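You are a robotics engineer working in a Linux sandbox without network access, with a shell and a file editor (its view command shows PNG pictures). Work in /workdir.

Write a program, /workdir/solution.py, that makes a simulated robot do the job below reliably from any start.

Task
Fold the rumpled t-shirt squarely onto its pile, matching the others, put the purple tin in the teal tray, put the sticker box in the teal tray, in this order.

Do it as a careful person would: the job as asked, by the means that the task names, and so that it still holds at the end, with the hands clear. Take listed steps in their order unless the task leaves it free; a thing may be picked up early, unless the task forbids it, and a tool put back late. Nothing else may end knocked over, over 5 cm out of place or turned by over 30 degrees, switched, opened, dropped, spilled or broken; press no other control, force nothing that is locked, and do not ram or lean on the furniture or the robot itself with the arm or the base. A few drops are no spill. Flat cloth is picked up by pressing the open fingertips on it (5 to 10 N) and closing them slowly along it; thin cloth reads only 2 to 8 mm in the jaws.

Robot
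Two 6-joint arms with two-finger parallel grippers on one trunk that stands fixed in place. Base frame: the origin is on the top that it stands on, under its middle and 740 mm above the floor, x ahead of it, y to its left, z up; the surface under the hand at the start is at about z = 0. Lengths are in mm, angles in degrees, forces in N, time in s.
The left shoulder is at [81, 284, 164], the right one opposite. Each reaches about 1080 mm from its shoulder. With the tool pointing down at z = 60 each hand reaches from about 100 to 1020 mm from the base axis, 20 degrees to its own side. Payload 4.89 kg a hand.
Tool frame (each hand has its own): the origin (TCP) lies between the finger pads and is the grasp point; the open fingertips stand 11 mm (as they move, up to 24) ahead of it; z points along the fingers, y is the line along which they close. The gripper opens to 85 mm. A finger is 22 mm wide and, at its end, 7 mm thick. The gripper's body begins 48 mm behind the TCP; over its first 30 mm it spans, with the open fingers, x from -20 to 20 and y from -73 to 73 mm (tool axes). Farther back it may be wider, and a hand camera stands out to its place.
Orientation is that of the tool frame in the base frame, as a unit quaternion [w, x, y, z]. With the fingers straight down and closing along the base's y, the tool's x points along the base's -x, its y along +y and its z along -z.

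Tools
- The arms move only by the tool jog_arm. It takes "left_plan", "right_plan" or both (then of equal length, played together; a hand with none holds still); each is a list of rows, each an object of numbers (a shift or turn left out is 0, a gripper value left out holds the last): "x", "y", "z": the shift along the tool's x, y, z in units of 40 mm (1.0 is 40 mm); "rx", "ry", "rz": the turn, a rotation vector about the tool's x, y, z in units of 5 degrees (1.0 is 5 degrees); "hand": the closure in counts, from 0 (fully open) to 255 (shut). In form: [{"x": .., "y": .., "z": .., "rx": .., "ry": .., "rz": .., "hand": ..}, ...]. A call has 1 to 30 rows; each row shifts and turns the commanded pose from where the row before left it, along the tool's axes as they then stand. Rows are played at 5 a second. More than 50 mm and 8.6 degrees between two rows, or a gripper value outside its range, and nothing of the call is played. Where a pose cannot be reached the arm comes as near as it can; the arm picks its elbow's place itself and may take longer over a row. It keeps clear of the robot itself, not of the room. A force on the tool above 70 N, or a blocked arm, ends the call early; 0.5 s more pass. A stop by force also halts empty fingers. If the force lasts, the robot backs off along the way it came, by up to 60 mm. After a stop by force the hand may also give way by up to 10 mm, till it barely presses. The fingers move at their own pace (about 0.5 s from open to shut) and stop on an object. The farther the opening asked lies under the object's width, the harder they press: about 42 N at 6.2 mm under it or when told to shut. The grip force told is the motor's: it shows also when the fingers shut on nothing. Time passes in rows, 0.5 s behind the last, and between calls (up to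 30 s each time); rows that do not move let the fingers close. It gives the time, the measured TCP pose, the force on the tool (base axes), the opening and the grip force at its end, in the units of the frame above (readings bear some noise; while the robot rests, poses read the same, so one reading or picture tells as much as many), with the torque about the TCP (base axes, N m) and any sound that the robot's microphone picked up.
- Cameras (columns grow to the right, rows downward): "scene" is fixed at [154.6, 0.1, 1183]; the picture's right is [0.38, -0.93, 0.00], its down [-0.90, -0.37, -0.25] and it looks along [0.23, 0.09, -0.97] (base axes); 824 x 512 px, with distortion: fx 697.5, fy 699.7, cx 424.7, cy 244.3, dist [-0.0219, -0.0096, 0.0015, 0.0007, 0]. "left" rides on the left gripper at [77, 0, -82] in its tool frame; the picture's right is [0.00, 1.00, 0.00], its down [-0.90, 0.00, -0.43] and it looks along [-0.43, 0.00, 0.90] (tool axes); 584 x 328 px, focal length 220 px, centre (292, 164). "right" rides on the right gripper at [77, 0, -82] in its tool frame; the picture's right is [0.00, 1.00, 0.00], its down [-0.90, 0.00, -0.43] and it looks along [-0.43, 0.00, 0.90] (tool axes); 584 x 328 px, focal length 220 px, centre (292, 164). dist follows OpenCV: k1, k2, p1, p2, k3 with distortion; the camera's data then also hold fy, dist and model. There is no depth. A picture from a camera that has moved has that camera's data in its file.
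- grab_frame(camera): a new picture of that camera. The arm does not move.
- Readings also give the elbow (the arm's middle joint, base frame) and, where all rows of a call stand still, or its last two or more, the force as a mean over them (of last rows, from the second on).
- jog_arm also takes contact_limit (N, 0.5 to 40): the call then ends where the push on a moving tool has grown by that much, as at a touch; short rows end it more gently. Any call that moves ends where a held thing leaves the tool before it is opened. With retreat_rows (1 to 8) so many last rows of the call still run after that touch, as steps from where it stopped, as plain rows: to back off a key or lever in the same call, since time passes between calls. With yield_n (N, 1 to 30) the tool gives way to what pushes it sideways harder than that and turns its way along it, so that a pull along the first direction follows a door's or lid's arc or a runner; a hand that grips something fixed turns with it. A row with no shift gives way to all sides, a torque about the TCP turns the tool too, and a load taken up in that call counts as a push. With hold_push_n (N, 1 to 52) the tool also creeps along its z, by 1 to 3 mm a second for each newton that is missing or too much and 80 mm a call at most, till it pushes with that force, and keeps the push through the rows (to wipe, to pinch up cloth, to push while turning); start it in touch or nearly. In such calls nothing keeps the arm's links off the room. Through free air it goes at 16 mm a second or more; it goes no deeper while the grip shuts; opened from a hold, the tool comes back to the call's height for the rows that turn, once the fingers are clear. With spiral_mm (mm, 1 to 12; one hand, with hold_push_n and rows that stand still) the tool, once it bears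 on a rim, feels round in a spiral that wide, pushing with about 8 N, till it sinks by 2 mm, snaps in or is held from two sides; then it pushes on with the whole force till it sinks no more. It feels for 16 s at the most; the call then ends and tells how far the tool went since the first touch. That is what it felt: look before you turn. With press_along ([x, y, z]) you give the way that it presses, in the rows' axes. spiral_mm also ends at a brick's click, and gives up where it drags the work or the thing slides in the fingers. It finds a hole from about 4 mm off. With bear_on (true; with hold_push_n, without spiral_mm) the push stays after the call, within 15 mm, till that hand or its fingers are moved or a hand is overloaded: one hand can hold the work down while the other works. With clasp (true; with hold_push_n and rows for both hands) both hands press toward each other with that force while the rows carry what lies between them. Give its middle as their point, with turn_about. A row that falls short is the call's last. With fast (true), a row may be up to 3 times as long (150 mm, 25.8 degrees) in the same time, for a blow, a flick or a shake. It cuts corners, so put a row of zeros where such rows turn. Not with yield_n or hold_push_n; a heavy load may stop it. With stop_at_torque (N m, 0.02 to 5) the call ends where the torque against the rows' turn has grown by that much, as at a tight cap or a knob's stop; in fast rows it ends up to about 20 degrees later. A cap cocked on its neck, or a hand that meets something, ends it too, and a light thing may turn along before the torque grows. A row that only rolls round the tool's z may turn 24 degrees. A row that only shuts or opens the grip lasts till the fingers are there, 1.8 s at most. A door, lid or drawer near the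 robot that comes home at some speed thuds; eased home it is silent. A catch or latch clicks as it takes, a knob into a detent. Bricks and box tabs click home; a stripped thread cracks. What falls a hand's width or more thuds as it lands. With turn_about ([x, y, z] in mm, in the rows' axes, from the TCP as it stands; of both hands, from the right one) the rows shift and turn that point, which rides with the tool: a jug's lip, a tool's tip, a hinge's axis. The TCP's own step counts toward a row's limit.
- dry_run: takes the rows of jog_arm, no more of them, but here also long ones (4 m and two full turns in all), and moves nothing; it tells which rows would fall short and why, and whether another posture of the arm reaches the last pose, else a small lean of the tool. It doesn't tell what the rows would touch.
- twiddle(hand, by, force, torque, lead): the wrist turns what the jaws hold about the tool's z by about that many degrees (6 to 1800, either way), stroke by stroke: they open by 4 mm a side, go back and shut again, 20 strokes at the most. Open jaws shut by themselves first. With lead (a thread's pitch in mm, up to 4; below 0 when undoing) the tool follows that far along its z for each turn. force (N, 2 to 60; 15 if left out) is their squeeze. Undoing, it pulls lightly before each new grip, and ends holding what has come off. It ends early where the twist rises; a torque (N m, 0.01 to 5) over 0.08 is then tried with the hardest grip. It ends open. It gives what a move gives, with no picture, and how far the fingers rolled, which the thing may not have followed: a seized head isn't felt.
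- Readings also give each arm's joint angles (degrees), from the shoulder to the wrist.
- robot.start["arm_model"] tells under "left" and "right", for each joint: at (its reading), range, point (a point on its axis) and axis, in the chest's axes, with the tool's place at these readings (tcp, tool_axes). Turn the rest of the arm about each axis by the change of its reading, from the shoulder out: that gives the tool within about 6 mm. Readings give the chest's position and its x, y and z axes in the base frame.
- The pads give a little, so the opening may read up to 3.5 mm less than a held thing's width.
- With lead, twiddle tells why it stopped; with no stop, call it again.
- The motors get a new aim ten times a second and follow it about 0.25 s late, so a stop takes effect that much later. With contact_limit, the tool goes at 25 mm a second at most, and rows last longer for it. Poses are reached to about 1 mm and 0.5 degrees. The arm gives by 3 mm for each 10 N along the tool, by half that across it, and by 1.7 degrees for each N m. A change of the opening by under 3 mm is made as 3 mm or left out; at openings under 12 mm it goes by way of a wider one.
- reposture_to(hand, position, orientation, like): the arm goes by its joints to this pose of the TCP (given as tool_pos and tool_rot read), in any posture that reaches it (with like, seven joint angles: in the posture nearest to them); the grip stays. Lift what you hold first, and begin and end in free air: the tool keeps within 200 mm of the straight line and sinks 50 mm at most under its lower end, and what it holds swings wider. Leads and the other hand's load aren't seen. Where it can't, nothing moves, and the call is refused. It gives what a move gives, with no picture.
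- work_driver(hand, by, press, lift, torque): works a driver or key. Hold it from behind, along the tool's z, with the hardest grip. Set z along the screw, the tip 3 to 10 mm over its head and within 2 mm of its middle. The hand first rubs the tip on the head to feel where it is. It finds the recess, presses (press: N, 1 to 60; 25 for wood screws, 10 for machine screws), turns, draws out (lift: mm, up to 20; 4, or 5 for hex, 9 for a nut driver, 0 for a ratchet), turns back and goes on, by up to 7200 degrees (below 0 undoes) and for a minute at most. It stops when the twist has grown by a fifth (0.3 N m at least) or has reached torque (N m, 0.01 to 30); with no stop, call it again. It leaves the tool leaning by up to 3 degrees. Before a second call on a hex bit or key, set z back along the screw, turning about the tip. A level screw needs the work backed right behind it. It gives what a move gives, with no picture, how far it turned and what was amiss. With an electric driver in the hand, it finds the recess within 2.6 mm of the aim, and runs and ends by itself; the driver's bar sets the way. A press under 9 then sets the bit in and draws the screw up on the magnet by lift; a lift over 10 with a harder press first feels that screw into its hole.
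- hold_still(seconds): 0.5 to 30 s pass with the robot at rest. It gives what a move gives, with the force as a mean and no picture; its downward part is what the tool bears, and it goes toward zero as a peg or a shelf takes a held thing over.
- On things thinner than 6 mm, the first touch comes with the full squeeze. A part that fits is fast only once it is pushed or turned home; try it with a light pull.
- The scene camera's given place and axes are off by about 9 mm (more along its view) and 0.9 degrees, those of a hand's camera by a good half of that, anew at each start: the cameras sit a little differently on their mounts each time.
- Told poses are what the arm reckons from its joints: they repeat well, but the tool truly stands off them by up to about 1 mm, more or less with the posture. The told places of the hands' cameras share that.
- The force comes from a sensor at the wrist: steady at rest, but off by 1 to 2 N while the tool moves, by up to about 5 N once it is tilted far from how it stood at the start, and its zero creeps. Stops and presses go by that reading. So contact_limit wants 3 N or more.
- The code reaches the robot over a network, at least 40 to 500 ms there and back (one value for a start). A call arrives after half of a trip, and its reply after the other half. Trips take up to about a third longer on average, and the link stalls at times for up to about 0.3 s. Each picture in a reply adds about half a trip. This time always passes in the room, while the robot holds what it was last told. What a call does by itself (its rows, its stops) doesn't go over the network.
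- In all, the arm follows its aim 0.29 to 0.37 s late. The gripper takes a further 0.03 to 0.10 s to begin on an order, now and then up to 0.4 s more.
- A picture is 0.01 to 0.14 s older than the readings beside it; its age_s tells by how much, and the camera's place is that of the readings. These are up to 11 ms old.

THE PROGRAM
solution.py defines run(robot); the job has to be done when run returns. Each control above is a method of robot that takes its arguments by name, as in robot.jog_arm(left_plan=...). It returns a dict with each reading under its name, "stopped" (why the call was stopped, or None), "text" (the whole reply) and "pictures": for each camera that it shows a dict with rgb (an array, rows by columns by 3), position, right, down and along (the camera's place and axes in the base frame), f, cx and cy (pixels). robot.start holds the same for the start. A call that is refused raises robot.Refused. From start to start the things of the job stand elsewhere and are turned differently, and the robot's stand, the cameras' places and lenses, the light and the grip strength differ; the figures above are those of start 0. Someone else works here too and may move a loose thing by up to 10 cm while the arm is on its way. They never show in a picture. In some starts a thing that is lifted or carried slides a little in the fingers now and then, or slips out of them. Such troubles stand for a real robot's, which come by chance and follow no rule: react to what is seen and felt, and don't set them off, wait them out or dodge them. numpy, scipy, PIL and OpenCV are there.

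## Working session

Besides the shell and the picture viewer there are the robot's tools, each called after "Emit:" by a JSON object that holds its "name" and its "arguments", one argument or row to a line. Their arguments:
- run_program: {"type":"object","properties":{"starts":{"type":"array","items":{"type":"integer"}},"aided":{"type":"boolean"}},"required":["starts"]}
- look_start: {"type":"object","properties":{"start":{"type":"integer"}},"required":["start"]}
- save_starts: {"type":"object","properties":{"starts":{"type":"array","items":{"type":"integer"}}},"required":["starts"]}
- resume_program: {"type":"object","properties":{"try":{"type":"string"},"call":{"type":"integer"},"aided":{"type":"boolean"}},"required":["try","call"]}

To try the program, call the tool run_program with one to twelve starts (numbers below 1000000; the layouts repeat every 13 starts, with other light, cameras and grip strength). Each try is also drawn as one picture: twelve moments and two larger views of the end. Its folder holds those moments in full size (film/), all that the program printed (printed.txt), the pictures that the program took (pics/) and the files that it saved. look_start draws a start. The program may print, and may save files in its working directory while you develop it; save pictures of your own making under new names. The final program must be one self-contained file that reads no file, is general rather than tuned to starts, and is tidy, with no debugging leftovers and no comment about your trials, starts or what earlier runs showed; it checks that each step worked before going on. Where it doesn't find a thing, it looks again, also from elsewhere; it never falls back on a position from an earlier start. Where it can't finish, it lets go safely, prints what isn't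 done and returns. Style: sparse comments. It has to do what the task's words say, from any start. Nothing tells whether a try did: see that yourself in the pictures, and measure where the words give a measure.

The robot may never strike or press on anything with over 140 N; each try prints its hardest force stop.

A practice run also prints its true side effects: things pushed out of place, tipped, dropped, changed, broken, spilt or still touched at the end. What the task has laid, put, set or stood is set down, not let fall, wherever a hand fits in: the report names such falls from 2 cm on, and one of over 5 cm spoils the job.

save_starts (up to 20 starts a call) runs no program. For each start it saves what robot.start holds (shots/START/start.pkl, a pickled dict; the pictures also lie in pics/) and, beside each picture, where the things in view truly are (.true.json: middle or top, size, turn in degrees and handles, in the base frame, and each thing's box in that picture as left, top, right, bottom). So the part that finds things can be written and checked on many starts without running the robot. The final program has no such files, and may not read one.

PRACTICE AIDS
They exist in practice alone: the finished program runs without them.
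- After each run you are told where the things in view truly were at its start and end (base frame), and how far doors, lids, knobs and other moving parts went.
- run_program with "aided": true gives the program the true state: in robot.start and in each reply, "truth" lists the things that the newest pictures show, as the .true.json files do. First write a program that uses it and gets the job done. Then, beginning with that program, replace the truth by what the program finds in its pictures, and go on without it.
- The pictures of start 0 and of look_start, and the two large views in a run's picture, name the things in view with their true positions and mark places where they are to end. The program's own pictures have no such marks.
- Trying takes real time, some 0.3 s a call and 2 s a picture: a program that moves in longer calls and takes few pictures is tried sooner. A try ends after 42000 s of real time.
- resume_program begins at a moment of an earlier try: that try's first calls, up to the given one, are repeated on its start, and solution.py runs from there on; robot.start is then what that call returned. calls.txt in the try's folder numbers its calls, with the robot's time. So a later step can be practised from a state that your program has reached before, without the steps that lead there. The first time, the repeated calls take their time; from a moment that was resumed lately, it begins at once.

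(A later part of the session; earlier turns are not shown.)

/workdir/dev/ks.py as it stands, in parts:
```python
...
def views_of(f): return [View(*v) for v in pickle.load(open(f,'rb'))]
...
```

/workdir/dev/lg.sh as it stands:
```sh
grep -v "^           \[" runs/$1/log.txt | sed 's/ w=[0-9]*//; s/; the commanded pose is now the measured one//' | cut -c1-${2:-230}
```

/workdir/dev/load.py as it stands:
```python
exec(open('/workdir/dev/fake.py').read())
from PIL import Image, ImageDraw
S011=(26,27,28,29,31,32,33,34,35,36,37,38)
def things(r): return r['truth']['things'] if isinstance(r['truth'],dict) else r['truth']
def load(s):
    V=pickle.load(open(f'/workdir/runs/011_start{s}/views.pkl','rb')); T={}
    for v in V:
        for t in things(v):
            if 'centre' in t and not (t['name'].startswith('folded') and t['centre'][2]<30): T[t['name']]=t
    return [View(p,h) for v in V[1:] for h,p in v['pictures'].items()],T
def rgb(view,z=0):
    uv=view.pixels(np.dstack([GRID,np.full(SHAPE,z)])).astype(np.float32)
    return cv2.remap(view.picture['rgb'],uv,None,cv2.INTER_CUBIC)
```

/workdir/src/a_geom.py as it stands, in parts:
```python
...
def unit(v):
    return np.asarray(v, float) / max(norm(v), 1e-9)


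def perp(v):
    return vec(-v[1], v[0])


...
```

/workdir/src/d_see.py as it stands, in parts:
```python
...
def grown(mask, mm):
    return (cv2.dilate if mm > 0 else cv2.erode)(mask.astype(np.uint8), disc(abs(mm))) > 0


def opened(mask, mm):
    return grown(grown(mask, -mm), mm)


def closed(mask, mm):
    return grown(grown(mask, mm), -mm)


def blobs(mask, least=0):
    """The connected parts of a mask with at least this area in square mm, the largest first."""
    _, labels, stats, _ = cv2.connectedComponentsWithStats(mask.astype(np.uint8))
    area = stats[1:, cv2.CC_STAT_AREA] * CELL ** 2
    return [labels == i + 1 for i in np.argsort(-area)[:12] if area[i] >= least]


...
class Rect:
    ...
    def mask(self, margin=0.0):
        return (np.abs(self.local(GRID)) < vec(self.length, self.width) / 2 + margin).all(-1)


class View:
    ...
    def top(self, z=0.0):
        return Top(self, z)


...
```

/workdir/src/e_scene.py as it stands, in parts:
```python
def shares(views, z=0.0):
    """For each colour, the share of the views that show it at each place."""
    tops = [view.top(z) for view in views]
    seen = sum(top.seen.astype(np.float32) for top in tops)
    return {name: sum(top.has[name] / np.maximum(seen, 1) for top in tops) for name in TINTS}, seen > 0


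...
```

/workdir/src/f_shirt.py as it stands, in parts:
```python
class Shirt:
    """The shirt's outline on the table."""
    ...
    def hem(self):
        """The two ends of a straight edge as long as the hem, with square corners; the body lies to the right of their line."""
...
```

```bash
cd /workdir; for s in 52 53 55 58 59 61 62 64; do echo "== $s"; awk '/^           \[/{t=$0} /STAGE/{print substr($0,1,110); print t} /TROUBLE/{print substr($0,1,140)}' runs/016_start$s/log.txt | sed 's/  */ /g' | head -24; done
```

```text
== 52
STAGE heap area 28220.0 printed 0.0 hem None corner None
 [[439, 55, 1], [511, 64, 1], [567, -39, 1], [463, 136, 1]] [602, 37, 5] 0.2 111.0
STAGE drawn area 31048.0 printed 0.0 hem None corner None
 [[390, -27, 6], [351, 24, 20], [510, -52, 7], [446, -17, 1]] [499, 32, 5] 0.23 75.0
STAGE hung area 34828.0 printed 0.0 hem None corner None
 [[518, -19, 2], [480, 24, 30], [280, 22, 49], [456, 11, 41]] [210, 18, 5] 0.27 59.0
STAGE laid area 103388.0 printed 0.0 hem None corner [628. 47.]
 [[629, 50, 2], [577, -56, 16], [300, -53, 21], [318, 196, 3]] [197, -34, 6] 0.7 45.0
TROUBLE stopped in row 17 (right hand): the force on the tool passed its limit at 160 N (the readings are from after the stop); the commande
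STAGE heap area 50780.0 printed 0.0 hem None corner None
 [[392, 236, 2], [534, 70, 7], [379, -191, 19], [487, 44, 1]] [433, -173, 7] 0.37 52.0
STAGE drawn area 36692.0 printed 0.0 hem None corner None
 [[486, 61, 2], [447, 88, 2], [180, -17, 2], [508, 76, 3]] [337, -50, 15] 0.32 60.0
STAGE hung area 49188.0 printed 0.0 hem None corner None
 [[504, 73, 37], [620, -94, 6], [521, 27, 1], [180, 41, 17]] [312, -61, 2] 0.37 55.0
TROUBLE stopped in row 6 (right hand): the held thing left the tool; the commanded pose is now the measured one
STAGE heap area 37344.0 printed 0.0 hem None corner None
 [[369, 82, 30], [452, -104, 7], [394, 31, 1], [176, 90, 1]] [232, 4, 16] 0.29 80.0
STAGE drawn area 41128.0 printed 0.0 hem None corner None
 [[380, 57, 28], [479, 62, 42], [440, -127, 1], [465, 101, 1]] [394, -12, 10] 0.3 64.0
TROUBLE the shirt would not lie flat
== 53
STAGE heap area 24008.0 printed 0.0 hem None corner None
 [[591, 45, 1], [519, 36, 1], [463, 139, 1], [567, -36, 1]] [428, 63, 5] 0.2 111.0
STAGE drawn area 29316.0 printed 0.0 hem None corner None
 [[437, 80, 13], [364, 42, 8], [381, 83, 1], [540, 56, 4]] [492, 36, 2] 0.25 55.0
STAGE hung area 45452.0 printed 0.0 hem None corner None
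 [[472, 24, 39], [572, 67, 2], [585, 33, 11], [172, 36, 18]] [389, 10, 2] 0.35 47.0
STAGE laid area 112096.0 printed 0.0 hem [[248, 220], [556, 235]] corner [556. 235.33333333]
 [[250, 223, 13], [559, 233, 2], [653, -86, 12], [209, -91, 12]] [426, -33, 3] 0.77 30.0
STAGE laid area 134932.0 printed 0.0 hem [[223, -122], [233, 200]] corner None
 [[225, -124, 2], [228, 198, 7], [526, 192, 1], [518, -129, 8]] [644, 39, 2] 0.92 32.0
== 55
STAGE heap area 27208.0 printed 0.0 hem None corner None
 [[591, 45, 1], [519, 36, 1], [463, 139, 1], [567, -36, 1]] [428, 63, 5] 0.2 111.0
STAGE drawn area 34068.0 printed 0.0 hem None corner None
 [[437, 101, 6], [370, 73, 6], [403, 130, 1], [544, 89, 4]] [487, 48, 1] 0.28 53.0
STAGE hung area 44212.0 printed 8.0 hem None corner None
 [[462, 157, 28], [552, 99, 9], [592, 55, 4], [138, 108, 16]] [377, 165, 13] 0.38 46.0
STAGE laid area 104268.0 printed 0.0 hem [[272, 236], [578, 249]] corner [579.2 247.6]
 [[271, 242, 9], [579, 249, 2], [666, -35, 13], [180, -46, 17]] [421, 33, 6] 0.72 28.0
STAGE laid area 130368.0 printed 0.0 hem [[234, -64], [250, 240]] corner [ 590. -102.4]
 [[231, -69, 2], [244, 240, 2], [534, 218, 1], [531, -67, 1]] [644, 68, 2] 0.89 31.0
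TROUBLE a hand fell short
== 58
STAGE heap area 26756.0 printed 0.0 hem None corner None
 [[439, -145, 1], [511, -136, 1], [567, -239, 1], [463, -64, 1]] [602, -163, 5] 0.2 111.0
STAGE drawn area 27684.0 printed 0.0 hem None corner None
 [[370, -159, 6], [355, -110, 17], [509, -161, 5], [449, -141, 1]] [493, -107, 8] 0.21 77.0
STAGE hung area 44168.0 printed 0.0 hem None corner None
 [[461, -75, 2], [416, -147, 2], [199, -195, 26], [476, -150, 9]] [252, -62, 10] 0.32 49.0
STAGE laid area 73876.0 printed 0.0 hem None corner [ 479.33333333 -169.66666667]
 [[651, 17, 10], [473, -168, 6], [271, -30, 23], [547, -56, 5]] [340, 92, 3] 0.51 30.0
STAGE laid area 120916.0 printed 0.0 hem [[542, -310], [270, -306]] corner [ 542. -310.5]
 [[543, -312, 9], [300, -298, 4], [201, -7, 7], [598, -24, 18]] [379, 93, 2] 0.81 31.0
STAGE laid area 110348.0 printed 2916.0 hem None corner None
 [[560, -28, 22], [296, -50, 18], [225, -309, 1], [588, -258, 1]] [389, -377, 16] 0.74 38.0
STAGE drawn area 43932.0 printed 320.0 hem None corner None
 [[446, -165, 27], [528, -44, 2], [537, -203, 9], [168, -135, 39]] [359, -119, 33] 0.34 56.0
STAGE hung area 50928.0 printed 0.0 hem None corner None
 [[563, -65, 3], [416, -221, 2], [185, -137, 36], [467, -110, 1]] [317, -46, 2] 0.36 51.0
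STAGE laid area 87712.0 printed 2120.0 hem None corner None
 [[663, 49, 5], [440, -100, 17], [195, 100, 16], [511, -215, 4]] [262, -125, 2] 0.61 29.0
TROUBLE the shirt would not lie flat
== 59
STAGE heap area 25744.0 printed 0.0 hem None corner None
 [[591, -154, 1], [519, -163, 1], [463, -61, 1], [567, -236, 1]] [428, -137, 5] 0.2 111.0
STAGE drawn area 29432.0 printed 0.0 hem None corner None
 [[441, -68, 12], [367, -113, 5], [387, -41, 1], [542, -98, 5]] [487, -111, 2] 0.26 56.0
STAGE hung area 50708.0 printed 0.0 hem None corner None
 [[433, 0, 10], [582, -111, 2], [597, -92, 9], [174, -110, 27]] [384, -127, 19] 0.43 39.0
STAGE laid area 113820.0 printed 380.0 hem [[558, -236], [256, -230]] corner [ 256. -230.5]
 [[262, -234, 2], [562, -239, 11], [660, 84, 8], [204, 74, 32]] [421, 14, 6] 0.78 32.0
STAGE laid area 131964.0 printed 0.0 hem [[236, -246], [248, 56]] corner None
 [[254, -244, 10], [266, 45, 18], [553, 129, 2], [557, -271, 6]] [642, -109, 2] 0.88 31.0
== 61
STAGE heap area 28052.0 printed 0.0 hem None corner None
 [[439, 105, 1], [511, 114, 1], [567, 11, 1], [463, 186, 1]] [602, 87, 5] 0.2 111.0
STAGE drawn area 29224.0 printed 0.0 hem None corner None
 [[377, 110, 12], [357, 166, 16], [508, 65, 9], [447, 117, 1]] [497, 171, 6] 0.24 76.0
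STAGE hung area 44548.0 printed 0.0 hem None corner None
 [[537, 114, 2], [470, 186, 22], [171, 131, 23], [597, 108, 13]] [383, 188, 21] 0.34 38.0
STAGE laid area 111460.0 printed 0.0 hem [[258, 289], [556, 311]] corner [258. 289.]
 [[556, 312, 19], [260, 292, 3], [212, -2, 14], [664, 20, 6]] [430, 70, 6] 0.75 27.0
STAGE laid area 131976.0 printed 3992.0 hem [[223, -16], [247, 294]] corner None
 [[239, 293, 8], [223, -5, 2], [530, -24, 1], [538, 351, 9]] [645, 138, 2] 0.88 38.0
TROUBLE no cloth in the fingers
STAGE heap area 50292.0 printed 0.0 hem None corner None
 [[469, 141, 3], [404, 141, 28], [340, 41, 27], [386, 0, 2]] [207, 57, 23] 0.36 71.0
STAGE drawn area 35496.0 printed 0.0 hem None corner None
 [[272, 62, 30], [399, 210, 55], [429, 223, 11], [374, 96, 39]] [393, 82, 2] 0.26 72.0
STAGE hung area 47592.0 printed 0.0 hem None corner None
 [[379, 61, 2], [122, 140, 2], [186, 143, 47], [532, 144, 11]] [364, 131, 41] 0.37 59.0
STAGE laid area 53304.0 printed 0.0 hem None corner [375. 210.]
 [[369, 207, 2], [169, 7, 3], [201, -26, 14], [654, 19, 13]] [432, -8, 6] 0.42 49.0
TROUBLE the shirt would not lie flat
== 62
STAGE heap area 28092.0 printed 0.0 hem None corner None
 [[439, 55, 1], [511, 64, 1], [567, -39, 1], [463, 136, 1]] [602, 37, 5] 0.2 111.0
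STAGE drawn area 27640.0 printed 0.0 hem None corner None
 [[364, -4, 7], [338, 41, 17], [497, -38, 7], [426, 5, 1]] [487, 35, 6] 0.23 76.0
STAGE hung area 43440.0 printed 0.0 hem None corner None
 [[510, -20, 2], [429, 26, 22], [221, -32, 51], [475, 34, 18]] [253, 90, 2] 0.36 52.0
TROUBLE no way to reach it
STAGE hung area 43712.0 printed 0.0 hem None corner None
 [[510, -20, 2], [429, 26, 22], [221, -32, 51], [475, 34, 18]] [253, 90, 2] 0.36 52.0
TROUBLE no way to reach it
STAGE heap area 43420.0 printed 0.0 hem None corner None
 [[510, -20, 2], [429, 26, 22], [221, -32, 51], [475, 34, 18]] [253, 90, 2] 0.36 52.0
TROUBLE no way to reach it
STAGE heap area 43460.0 printed 0.0 hem None corner None
 [[510, -20, 2], [429, 26, 22], [221, -32, 51], [475, 34, 18]] [253, 90, 2] 0.36 52.0
STAGE drawn area 37592.0 printed 0.0 hem None corner None
 [[247, -2, 16], [327, 15, 36], [477, 27, 1], [554, -1, 23]] [469, 52, 2] 0.3 50.0
STAGE hung area 43056.0 printed 0.0 hem None corner None
 [[422, -89, 13], [425, 110, 2], [486, -16, 19], [171, -24, 31]] [254, 47, 36] 0.34 52.0
STAGE laid area 108372.0 printed 0.0 hem [[250, 199], [553, 197]] corner [553.2 197.2]
 [[259, 201, 5], [553, 202, 3], [632, -113, 17], [229, -136, 8]] [393, -30, 6] 0.75 33.0
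TROUBLE the shirt would not lie flat
== 64
STAGE heap area 28200.0 printed 0.0 hem None corner None
 [[439, 55, 1], [511, 64, 1], [567, -39, 1], [463, 136, 1]] [602, 37, 5] 0.2 111.0
STAGE drawn area 27692.0 printed 0.0 hem None corner None
 [[382, 25, 13], [363, 73, 15], [496, 5, 7], [469, 35, 1]] [490, 71, 6] 0.21 75.0
STAGE hung area 37484.0 printed 284.0 hem None corner None
 [[422, 116, 2], [429, 63, 12], [190, -17, 17], [462, 39, 19]] [266, 37, 25] 0.34 49.0
TROUBLE no way to reach it
STAGE hung area 37504.0 printed 292.0 hem None corner None
 [[422, 116, 2], [429, 63, 12], [190, -17, 17], [462, 39, 19]] [266, 37, 25] 0.34 49.0
TROUBLE no way to reach it
STAGE heap area 37144.0 printed 284.0 hem None corner None
 [[422, 116, 2], [429, 63, 12], [190, -17, 17], [462, 39, 19]] [266, 37, 25] 0.34 49.0
STAGE drawn area 35308.0 printed 0.0 hem None corner None
 [[545, -1, 4], [473, 60, 1], [406, 72, 5], [433, 3, 31]] [430, 37, 23] 0.27 65.0
STAGE hung area 45784.0 printed 0.0 hem None corner None
 [[258, 30, 49], [301, 54, 34], [500, 119, 21], [427, -11, 1]] [454, 36, 36] 0.33 59.0
STAGE laid area 97852.0 printed 4204.0 hem None corner None
 [[294, -46, 2], [323, -61, 1], [620, -83, 8], [312, 253, 1]] [534, 121, 2] 0.66 32.0
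STAGE drawn area 40472.0 printed 0.0 hem None corner None
 [[266, -5, 8], [242, -14, 8], [526, -40, 12], [433, -6, 1]] [525, 98, 6] 0.36 51.0
TROUBLE the shirt would not lie flat
```

```bash
cd /workdir; for s in 53 55 59 61; do grep -E "RECT|spread|SCENE" runs/016_start$s/log.txt | cut -c1-150; done; python3 dev/ks.py 016 53,59 360 4:9
```

```text
SCENE [ 269.09747314 -268.23205566] -9.211029052734377 225.67276000976562 181.4931182861328 48.0 lane -136.0 370.0 44.0 {'purple tin': array([ 589.269
spread [402, 228] -87.2 L 328 W 308 neck 0 full 1.0 sleeves 224 area 112096.0
spread [228, 39] -0.6 L 432 W 322 neck 9 full 0.983 sleeves 189 area 134932.0
RECT [434, -10] -2.8 446 288 0.834
RECT [435, 39] -0.0 448 180 0.93
RECT [541, 38] -0.8 227 180 0.901
SCENE [ 269.50756836 -222.32641602] -2.4895553588867174 225.18045043945312 181.30886840820312 46.0 lane -100.0 358.0 80.0 {'purple tin': array([ 604.9
spread [425, 243] -87.7 L 311 W 306 neck 0 full 1.0 sleeves 233 area 104268.0
spread [242, 88] -3.8 L 417 W 305 neck -7 full 1.0 sleeves 177 area 130368.0
RECT [435, 38] -6.6 445 261 0.86
SCENE [ 261.69570923 -564.82513428] -4.864509582519534 225.57476806640625 181.60604858398438 48.0 lane -426.0 162.0 -103.0 {'purple tin': array([ 612.
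spread [407, -234] 88.9 L 330 W 303 neck 0 full 1.0 sleeves 225 area 113820.0
spread [242, -95] -1.6 L 408 W 303 neck 4 full 0.995 sleeves 198 area 131964.0
RECT [438, -151] -0.8 423 303 0.796
RECT [437, -93] -0.0 420 192 0.919
RECT [525, -95] -0.0 236 200 0.875
SCENE [ 252.91403198 -182.06213379] -17.281494140624996 223.44187927246094 185.2476043701172 46.0 lane -38.0 408.0 142.0 {'purple tin': array([ 608.37
spread [407, 300] -85.7 L 324 W 299 neck 0 full 1.0 sleeves 244 area 111460.0
spread [235, 139] -3.0 L 424 W 311 neck 10 full 1.0 sleeves 168 area 131976.0
```

View /workdir/pics/v.png

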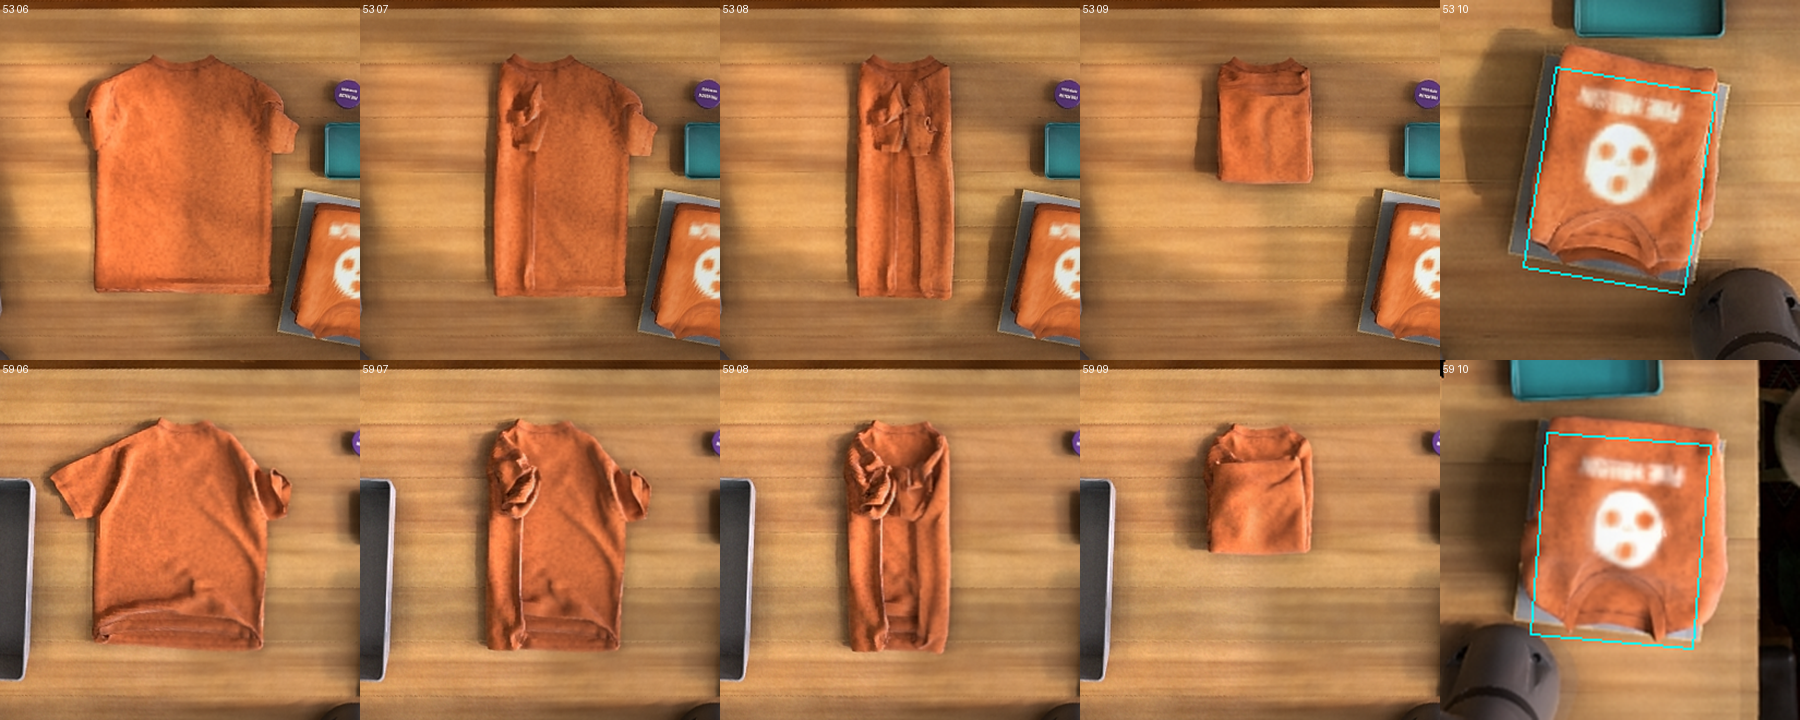

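```bash
cd /workdir; for s in 53 58; do sh dev/lg.sh 016_start$s 200 | grep -E "n=1  \| l.*\| r|STAGE" | grep -v " g=[2-9][0-9]" | sed 's/e=\[[^]]*\]//g' | cut -c1-150 | head -42; done; cat > dev/t16.py <<'EOF'
exec(open('/workdir/dev/ks.py').read().split("if __name__")[0])
def trace(*a): pass
for s,k in [(53,5),(55,5),(59,5),(61,5),(62,10),(58,6),(53,6),(55,6),(59,6),(61,6)]:
    V=views_of(f'/workdir/runs/016_start{s}/k{k:02d}_shirt.pkl'); sc=pickle.load(open(f'/workdir/runs/016_start{s}/scene.pkl','rb'))
    share,seen=shares(V); part=blobs(closed(opened((share['cloth']>0.6)&sc['table']&~Rect(**sc['pile']).mask(18),4),5),5000)[0]
    sh=Shirt(part,share['grey']>0.6); hem=sh.hem()
    foot,axis=(hem[0]+hem[1])/2,-perp(unit(hem[1]-hem[0]))
    tops=[v.top(3) for v in V]
    chest=Rect(foot+axis*235,axis,110,150).mask(); back=Rect(foot+axis*150,axis,270,250).mask()
    pale=[np.median(t.tint[...,0][back&t.seen])-cv2.GaussianBlur(t.tint[...,0],(0,0),1) for t in tops]
    dog=[np.abs(cv2.GaussianBlur(t.light,(0,0),1.5)-cv2.GaussianBlur(t.light,(0,0),6)) for t in tops]
    print(s,k,'pale',[[int((p[chest&t.seen]>th).sum()*4) for p,t in zip(pale,tops)] for th in (0.1,0.15,0.25)],'wr',[[round(float((d[back&t.seen&grown(sh.mask,-16)]>th).mean()),3) for d,t in zip(dog,tops)] for th in (0.04,0.07)])
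EOF
python3 dev/t16.py
```

```text
STAGE heap area 24008.0 printed 0.0 hem None corner None
STAGE drawn area 29316.0 printed 0.0 hem None corner None
STAGE hung area 45452.0 printed 0.0 hem None corner None
    #49 t=104.2 n=1  | l [223, 312, 399]  F=[0.8, -0.4, -0.4] g=4.0/7.9 | r [618, 314, 396]  F=[-3.3, 0.4, 2.7] g=2.1/42.6  
    #50 t=105.2 n=1  | l [219, 312, 399]  F=[0.8, -0.3, -0.3] g=4.0/7.7 | r [623, 313, 396]  F=[-3.7, 0.9, 2.8] g=2.1/42.8  
    #51 t=106.1 n=1  | l [214, 312, 398]  F=[0.7, -0.4, -0.6] g=4.0/8.5 | r [627, 313, 396]  F=[-3.9, 0.8, 3.0] g=2.1/42.2  
    #52 t=107.0 n=1  | l [210, 312, 400]  F=[0.7, -0.4, -0.6] g=4.0/8.0 | r [632, 313, 396]  F=[-3.9, 0.8, 3.0] g=2.1/42.6  
    #53 t=108.0 n=1  | l [205, 312, 399]  F=[1.3, -0.4, -0.6] g=4.0/7.8 | r [637, 313, 396]  F=[-4.3, 0.7, 3.6] g=2.1/42.8  
    #54 t=108.9 n=1  | l [201, 312, 399]  F=[1.6, -0.3, -0.6] g=4.0/7.9 | r [640, 313, 396]  F=[-4.7, 0.7, 3.0] g=2.1/42.7  
    #55 t=109.8 n=1  | l [197, 312, 399]  F=[2.3, -0.4, -0.4] g=4.0/8.5 | r [645, 314, 396]  F=[-5.2, 0.6, 2.9] g=2.1/42.5  
STAGE laid area 112096.0 printed 0.0 hem [[248, 220], [556, 235]] corner [556.         235.33333333]
    #67 t=135.4 n=1  | l [745, 179, 497]  F=[0.8, 0.1, 0.1] g=1.5/42.6 | r [744, -89, 497]  F=[-1.4, 0.8, 1.5] g=2.1/43.3  
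    #68 t=136.3 n=1  | l [744, 183, 496]  F=[0.5, 0.0, 0.1] g=1.5/42.9 | r [744, -94, 498]  F=[-1.2, 0.8, 1.0] g=2.1/43.3  
    #69 t=137.2 n=1  | l [745, 188, 496]  F=[0.7, -0.2, 0.0] g=1.5/42.8 | r [744, -98, 498]  F=[-1.2, 0.7, 1.7] g=2.1/42.9  
    #70 t=138.2 n=1  | l [744, 192, 496]  F=[0.8, -0.2, 0.2] g=1.5/42.5 | r [744, -102, 497]  F=[-0.5, 0.9, 1.2] g=2.1/42.9  
    #71 t=139.1 n=1  | l [744, 196, 497]  F=[1.0, -1.1, -0.2] g=1.5/42.8 | r [744, -107, 498]  F=[-0.6, 1.4, 1.0] g=2.1/42.5  
    #72 t=140.0 n=1  | l [744, 201, 496]  F=[0.6, -1.8, -0.4] g=1.5/42.4 | r [744, -111, 497]  F=[-1.1, 2.5, 1.1] g=2.1/42.4  
STAGE laid area 134932.0 printed 0.0 hem [[223, -122], [233, 200]] corner None
STAGE heap area 26756.0 printed 0.0 hem None corner None
STAGE drawn area 27684.0 printed 0.0 hem None corner None
STAGE hung area 44168.0 printed 0.0 hem None corner None
    #49 t=105.1 n=1  | l [582, -280, 398]  F=[0.9, 0.1, 0.5] g=4.2/7.7 | r [258, -281, 397]  F=[0.8, -0.5, -0.3] g=5.7/8.1  
    #50 t=106.0 n=1  | l [587, -280, 398]  F=[1.2, -0.4, 0.3] g=4.2/7.7 | r [253, -281, 397]  F=[0.8, 0.8, -0.2] g=5.7/7.8  
    #51 t=107.0 n=1  | l [591, -280, 397]  F=[0.7, 0.2, 0.7] g=4.2/7.7 | r [249, -280, 397]  F=[1.2, 0.3, -0.4] g=5.7/7.3  
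    #52 t=108.0 n=1  | l [596, -281, 397]  F=[0.8, -0.1, 0.7] g=4.2/7.7 | r [244, -281, 397]  F=[1.3, -0.1, -0.6] g=5.7/8.0  
    #53 t=108.9 n=1  | l [600, -281, 398]  F=[1.5, 0.3, 0.3] g=4.2/7.9 | r [240, -281, 397]  F=[1.7, -0.2, -0.5] g=5.7/7.3  
    #54 t=109.8 n=1  | l [605, -281, 397]  F=[1.0, 0.0, 1.1] g=4.2/7.6 | r [235, -281, 398]  F=[0.6, 0.3, -0.5] g=5.7/7.9  
    #55 t=110.8 n=1  | l [610, -280, 397]  F=[0.6, 0.1, 0.3] g=4.2/7.3 | r [230, -280, 397]  F=[1.8, 0.8, -0.7] g=5.7/7.5  
    #56 t=111.7 n=1  | l [614, -280, 398]  F=[1.0, 0.1, 1.0] g=4.2/7.8 | r [226, -280, 397]  F=[1.7, -0.1, -0.9] g=5.7/8.0  
    #57 t=112.7 n=1  | l [619, -280, 398]  F=[0.9, 0.0, 0.7] g=4.2/7.8 | r [222, -280, 398]  F=[1.8, 0.2, -0.3] g=5.7/7.4  
    #58 t=113.7 n=1  | l [623, -280, 398]  F=[-0.3, -0.2, 0.5] g=4.2/7.7 | r [217, -280, 398]  F=[1.9, -0.2, -0.6] g=5.7/7.7  
STAGE laid area 73876.0 printed 0.0 hem None corner [ 479.33333333 -169.66666667]
    #70 t=144.4 n=1  | l [671, 33, 486]  F=[0.9, -0.8, 0.1] g=4.6/38.7 | r [672, -277, 486]  F=[0.2, 0.6, -0.3] g=4.6/7.6  
    #71 t=145.5 n=1  | l [672, 37, 486]  F=[0.6, -0.7, 0.1] g=4.9/38.5 | r [672, -281, 487]  F=[0.5, 1.1, -1.2] g=4.6/7.1  
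    #72 t=146.5 n=1  | l [672, 42, 486]  F=[1.1, -1.1, -0.4] g=4.9/38.8 | r [672, -286, 486]  F=[0.9, 0.9, -0.1] g=4.6/6.9  
    #73 t=147.4 n=1  | l [672, 46, 487]  F=[0.7, -1.1, 0.2] g=4.9/38.5 | r [672, -290, 486]  F=[0.1, 1.1, 0.1] g=4.6/6.6  
    #74 t=148.4 n=1  | l [671, 52, 486]  F=[0.2, -1.5, 0.3] g=4.9/38.4 | r [673, -294, 486]  F=[0.5, 2.4, -1.0] g=4.6/7.2  
    #75 t=149.3 n=1  | l [672, 55, 486]  F=[0.9, -2.9, -0.3] g=4.9/39.1 | r [672, -299, 485]  F=[0.4, 3.0, 0.1] g=4.6/6.7  
STAGE laid area 120916.0 printed 0.0 hem [[542, -310], [270, -306]] corner [ 542.  -310.5]
    #87 t=180.4 n=1  | l [539, -403, 495]  F=[2.0, -0.5, -0.1] g=3.4/4.8 | r [304, -403, 498]  F=[0.7, -0.1, -0.7] g=5.3/7.6  
    #88 t=181.4 n=1  | l [544, -403, 495]  F=[1.6, -0.1, 0.3] g=3.4/5.6 | r [299, -404, 498]  F=[1.7, -0.5, -0.6] g=5.3/7.8  
    #89 t=182.3 n=1  | l [547, -402, 495]  F=[1.0, -0.4, -0.3] g=3.4/5.4 | r [295, -404, 498]  F=[2.3, 0.5, -0.4] g=5.3/8.0  
    #90 t=183.2 n=1  | l [552, -402, 495]  F=[-0.5, -0.4, 0.4] g=3.4/5.7 | r [291, -404, 498]  F=[3.5, 0.7, -0.7] g=5.3/8.2  
STAGE laid area 110348.0 printed 2916.0 hem None corner None
STAGE drawn area 43932.0 printed 320.0 hem None corner None
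STAGE hung area 50928.0 printed 0.0 hem None corner None
    #126 t=270.2 n=1  | l [617, -283, 395]  F=[1.2, 0.2, 0.1] g=2.3/38.8 | r [224, -281, 397]  F=[1.2, 0.2, -0.9] g=6.1/10.9  
    #127 t=271.2 n=1  | l [621, -283, 395]  F=[0.8, -0.2, -0.3] g=2.3/38.8 | r [220, -281, 397]  F=[0.9, -0.2, -0.8] g=6.1/10.5  
    #128 t=272.1 n=1  | l [626, -282, 395]  F=[1.1, 0.0, 0.3] g=2.3/38.6 | r [216, -280, 397]  F=[1.3, 0.1, -0.9] g=6.1/10.8  
    #129 t=273.1 n=1  | l [630, -282, 395]  F=[1.7, -0.3, 0.1] g=2.3/38.4 | r [211, -282, 397]  F=[1.7, 0.4, -0.5] g=6.1/10.5  
    #130 t=274.0 n=1  | l [635, -282, 395]  F=[1.0, -0.1, 0.5] g=2.3/38.0 | r [207, -281, 397]  F=[1.7, -0.3, -0.8] g=6.1/10.8  
    #131 t=275.0 n=1  | l [639, -282, 395]  F=[0.5, -0.1, 0.3] g=2.3/38.7 | r [202, -281, 398]  F=[2.1, 0.1, -0.7] g=6.1/10.7  
    #132 t=275.9 n=1  | l [643, -282, 395]  F=[0.4, -0.3, 0.6] g=2.3/39.3 | r [197, -281, 397]  F=[1.8, 0.2, -0.1] g=6.1/11.0  
    #133 t=276.9 n=1  | l [648, -283, 395]  F=[0.2, -0.2, 0.7] g=2.3/39.6 | r [193, -281, 397]  F=[2.1, -0.1, -0.5] g=6.1/10.5  
    #134 t=277.8 n=1  | l [653, -282, 394]  F=[-0.2, -0.3, 0.7] g=2.3/38.4 | r [189, -281, 397]  F=[3.3, 0.3, -0.1] g=6.1/11.3  
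STAGE laid area 87712.0 printed 2120.0 hem None corner None
53 5 pale [[28, 0], [0, 0], [0, 0]] wr [[0.293, 0.253], [0.157, 0.119]]
55 5 pale [[0, 540], [0, 464], [0, 344]] wr [[0.37, 0.348], [0.199, 0.182]]
59 5 pale [[4088, 2908], [2972, 2404], [1672, 1416]] wr [[0.353, 0.326], [0.186, 0.161]]
61 5 pale [[888, 480], [608, 268], [148, 0]] wr [[0.087, 0.099], [0.037, 0.032]]
62 10 pale [[356, 28], [8, 0], [0, 0]] wr [[0.364, 0.35], [0.176, 0.167]]
58 6 pale [[0, 0], [0, 0], [0, 0]] wr [[0.478, 0.461], [0.256, 0.223]]
53 6 pale [[0, 0], [0, 0], [0, 0]] wr [[0.109, 0.102], [0.026, 0.029]]
55 6 pale [[0, 0], [0, 0], [0, 0]] wr [[0.088, 0.072], [0.015, 0.013]]
59 6 pale [[0, 0], [0, 0], [0, 0]] wr [[0.407, 0.377], [0.251, 0.221]]
61 6 pale [[6528, 6116], [5820, 5392], [4504, 4232]] wr [[0.147, 0.166], [0.109, 0.111]]
```

```bash
cd /workdir; python3 dev/ks.py 016 52,58,61,64 300 3:9 pack
```

```text
(no output)
```

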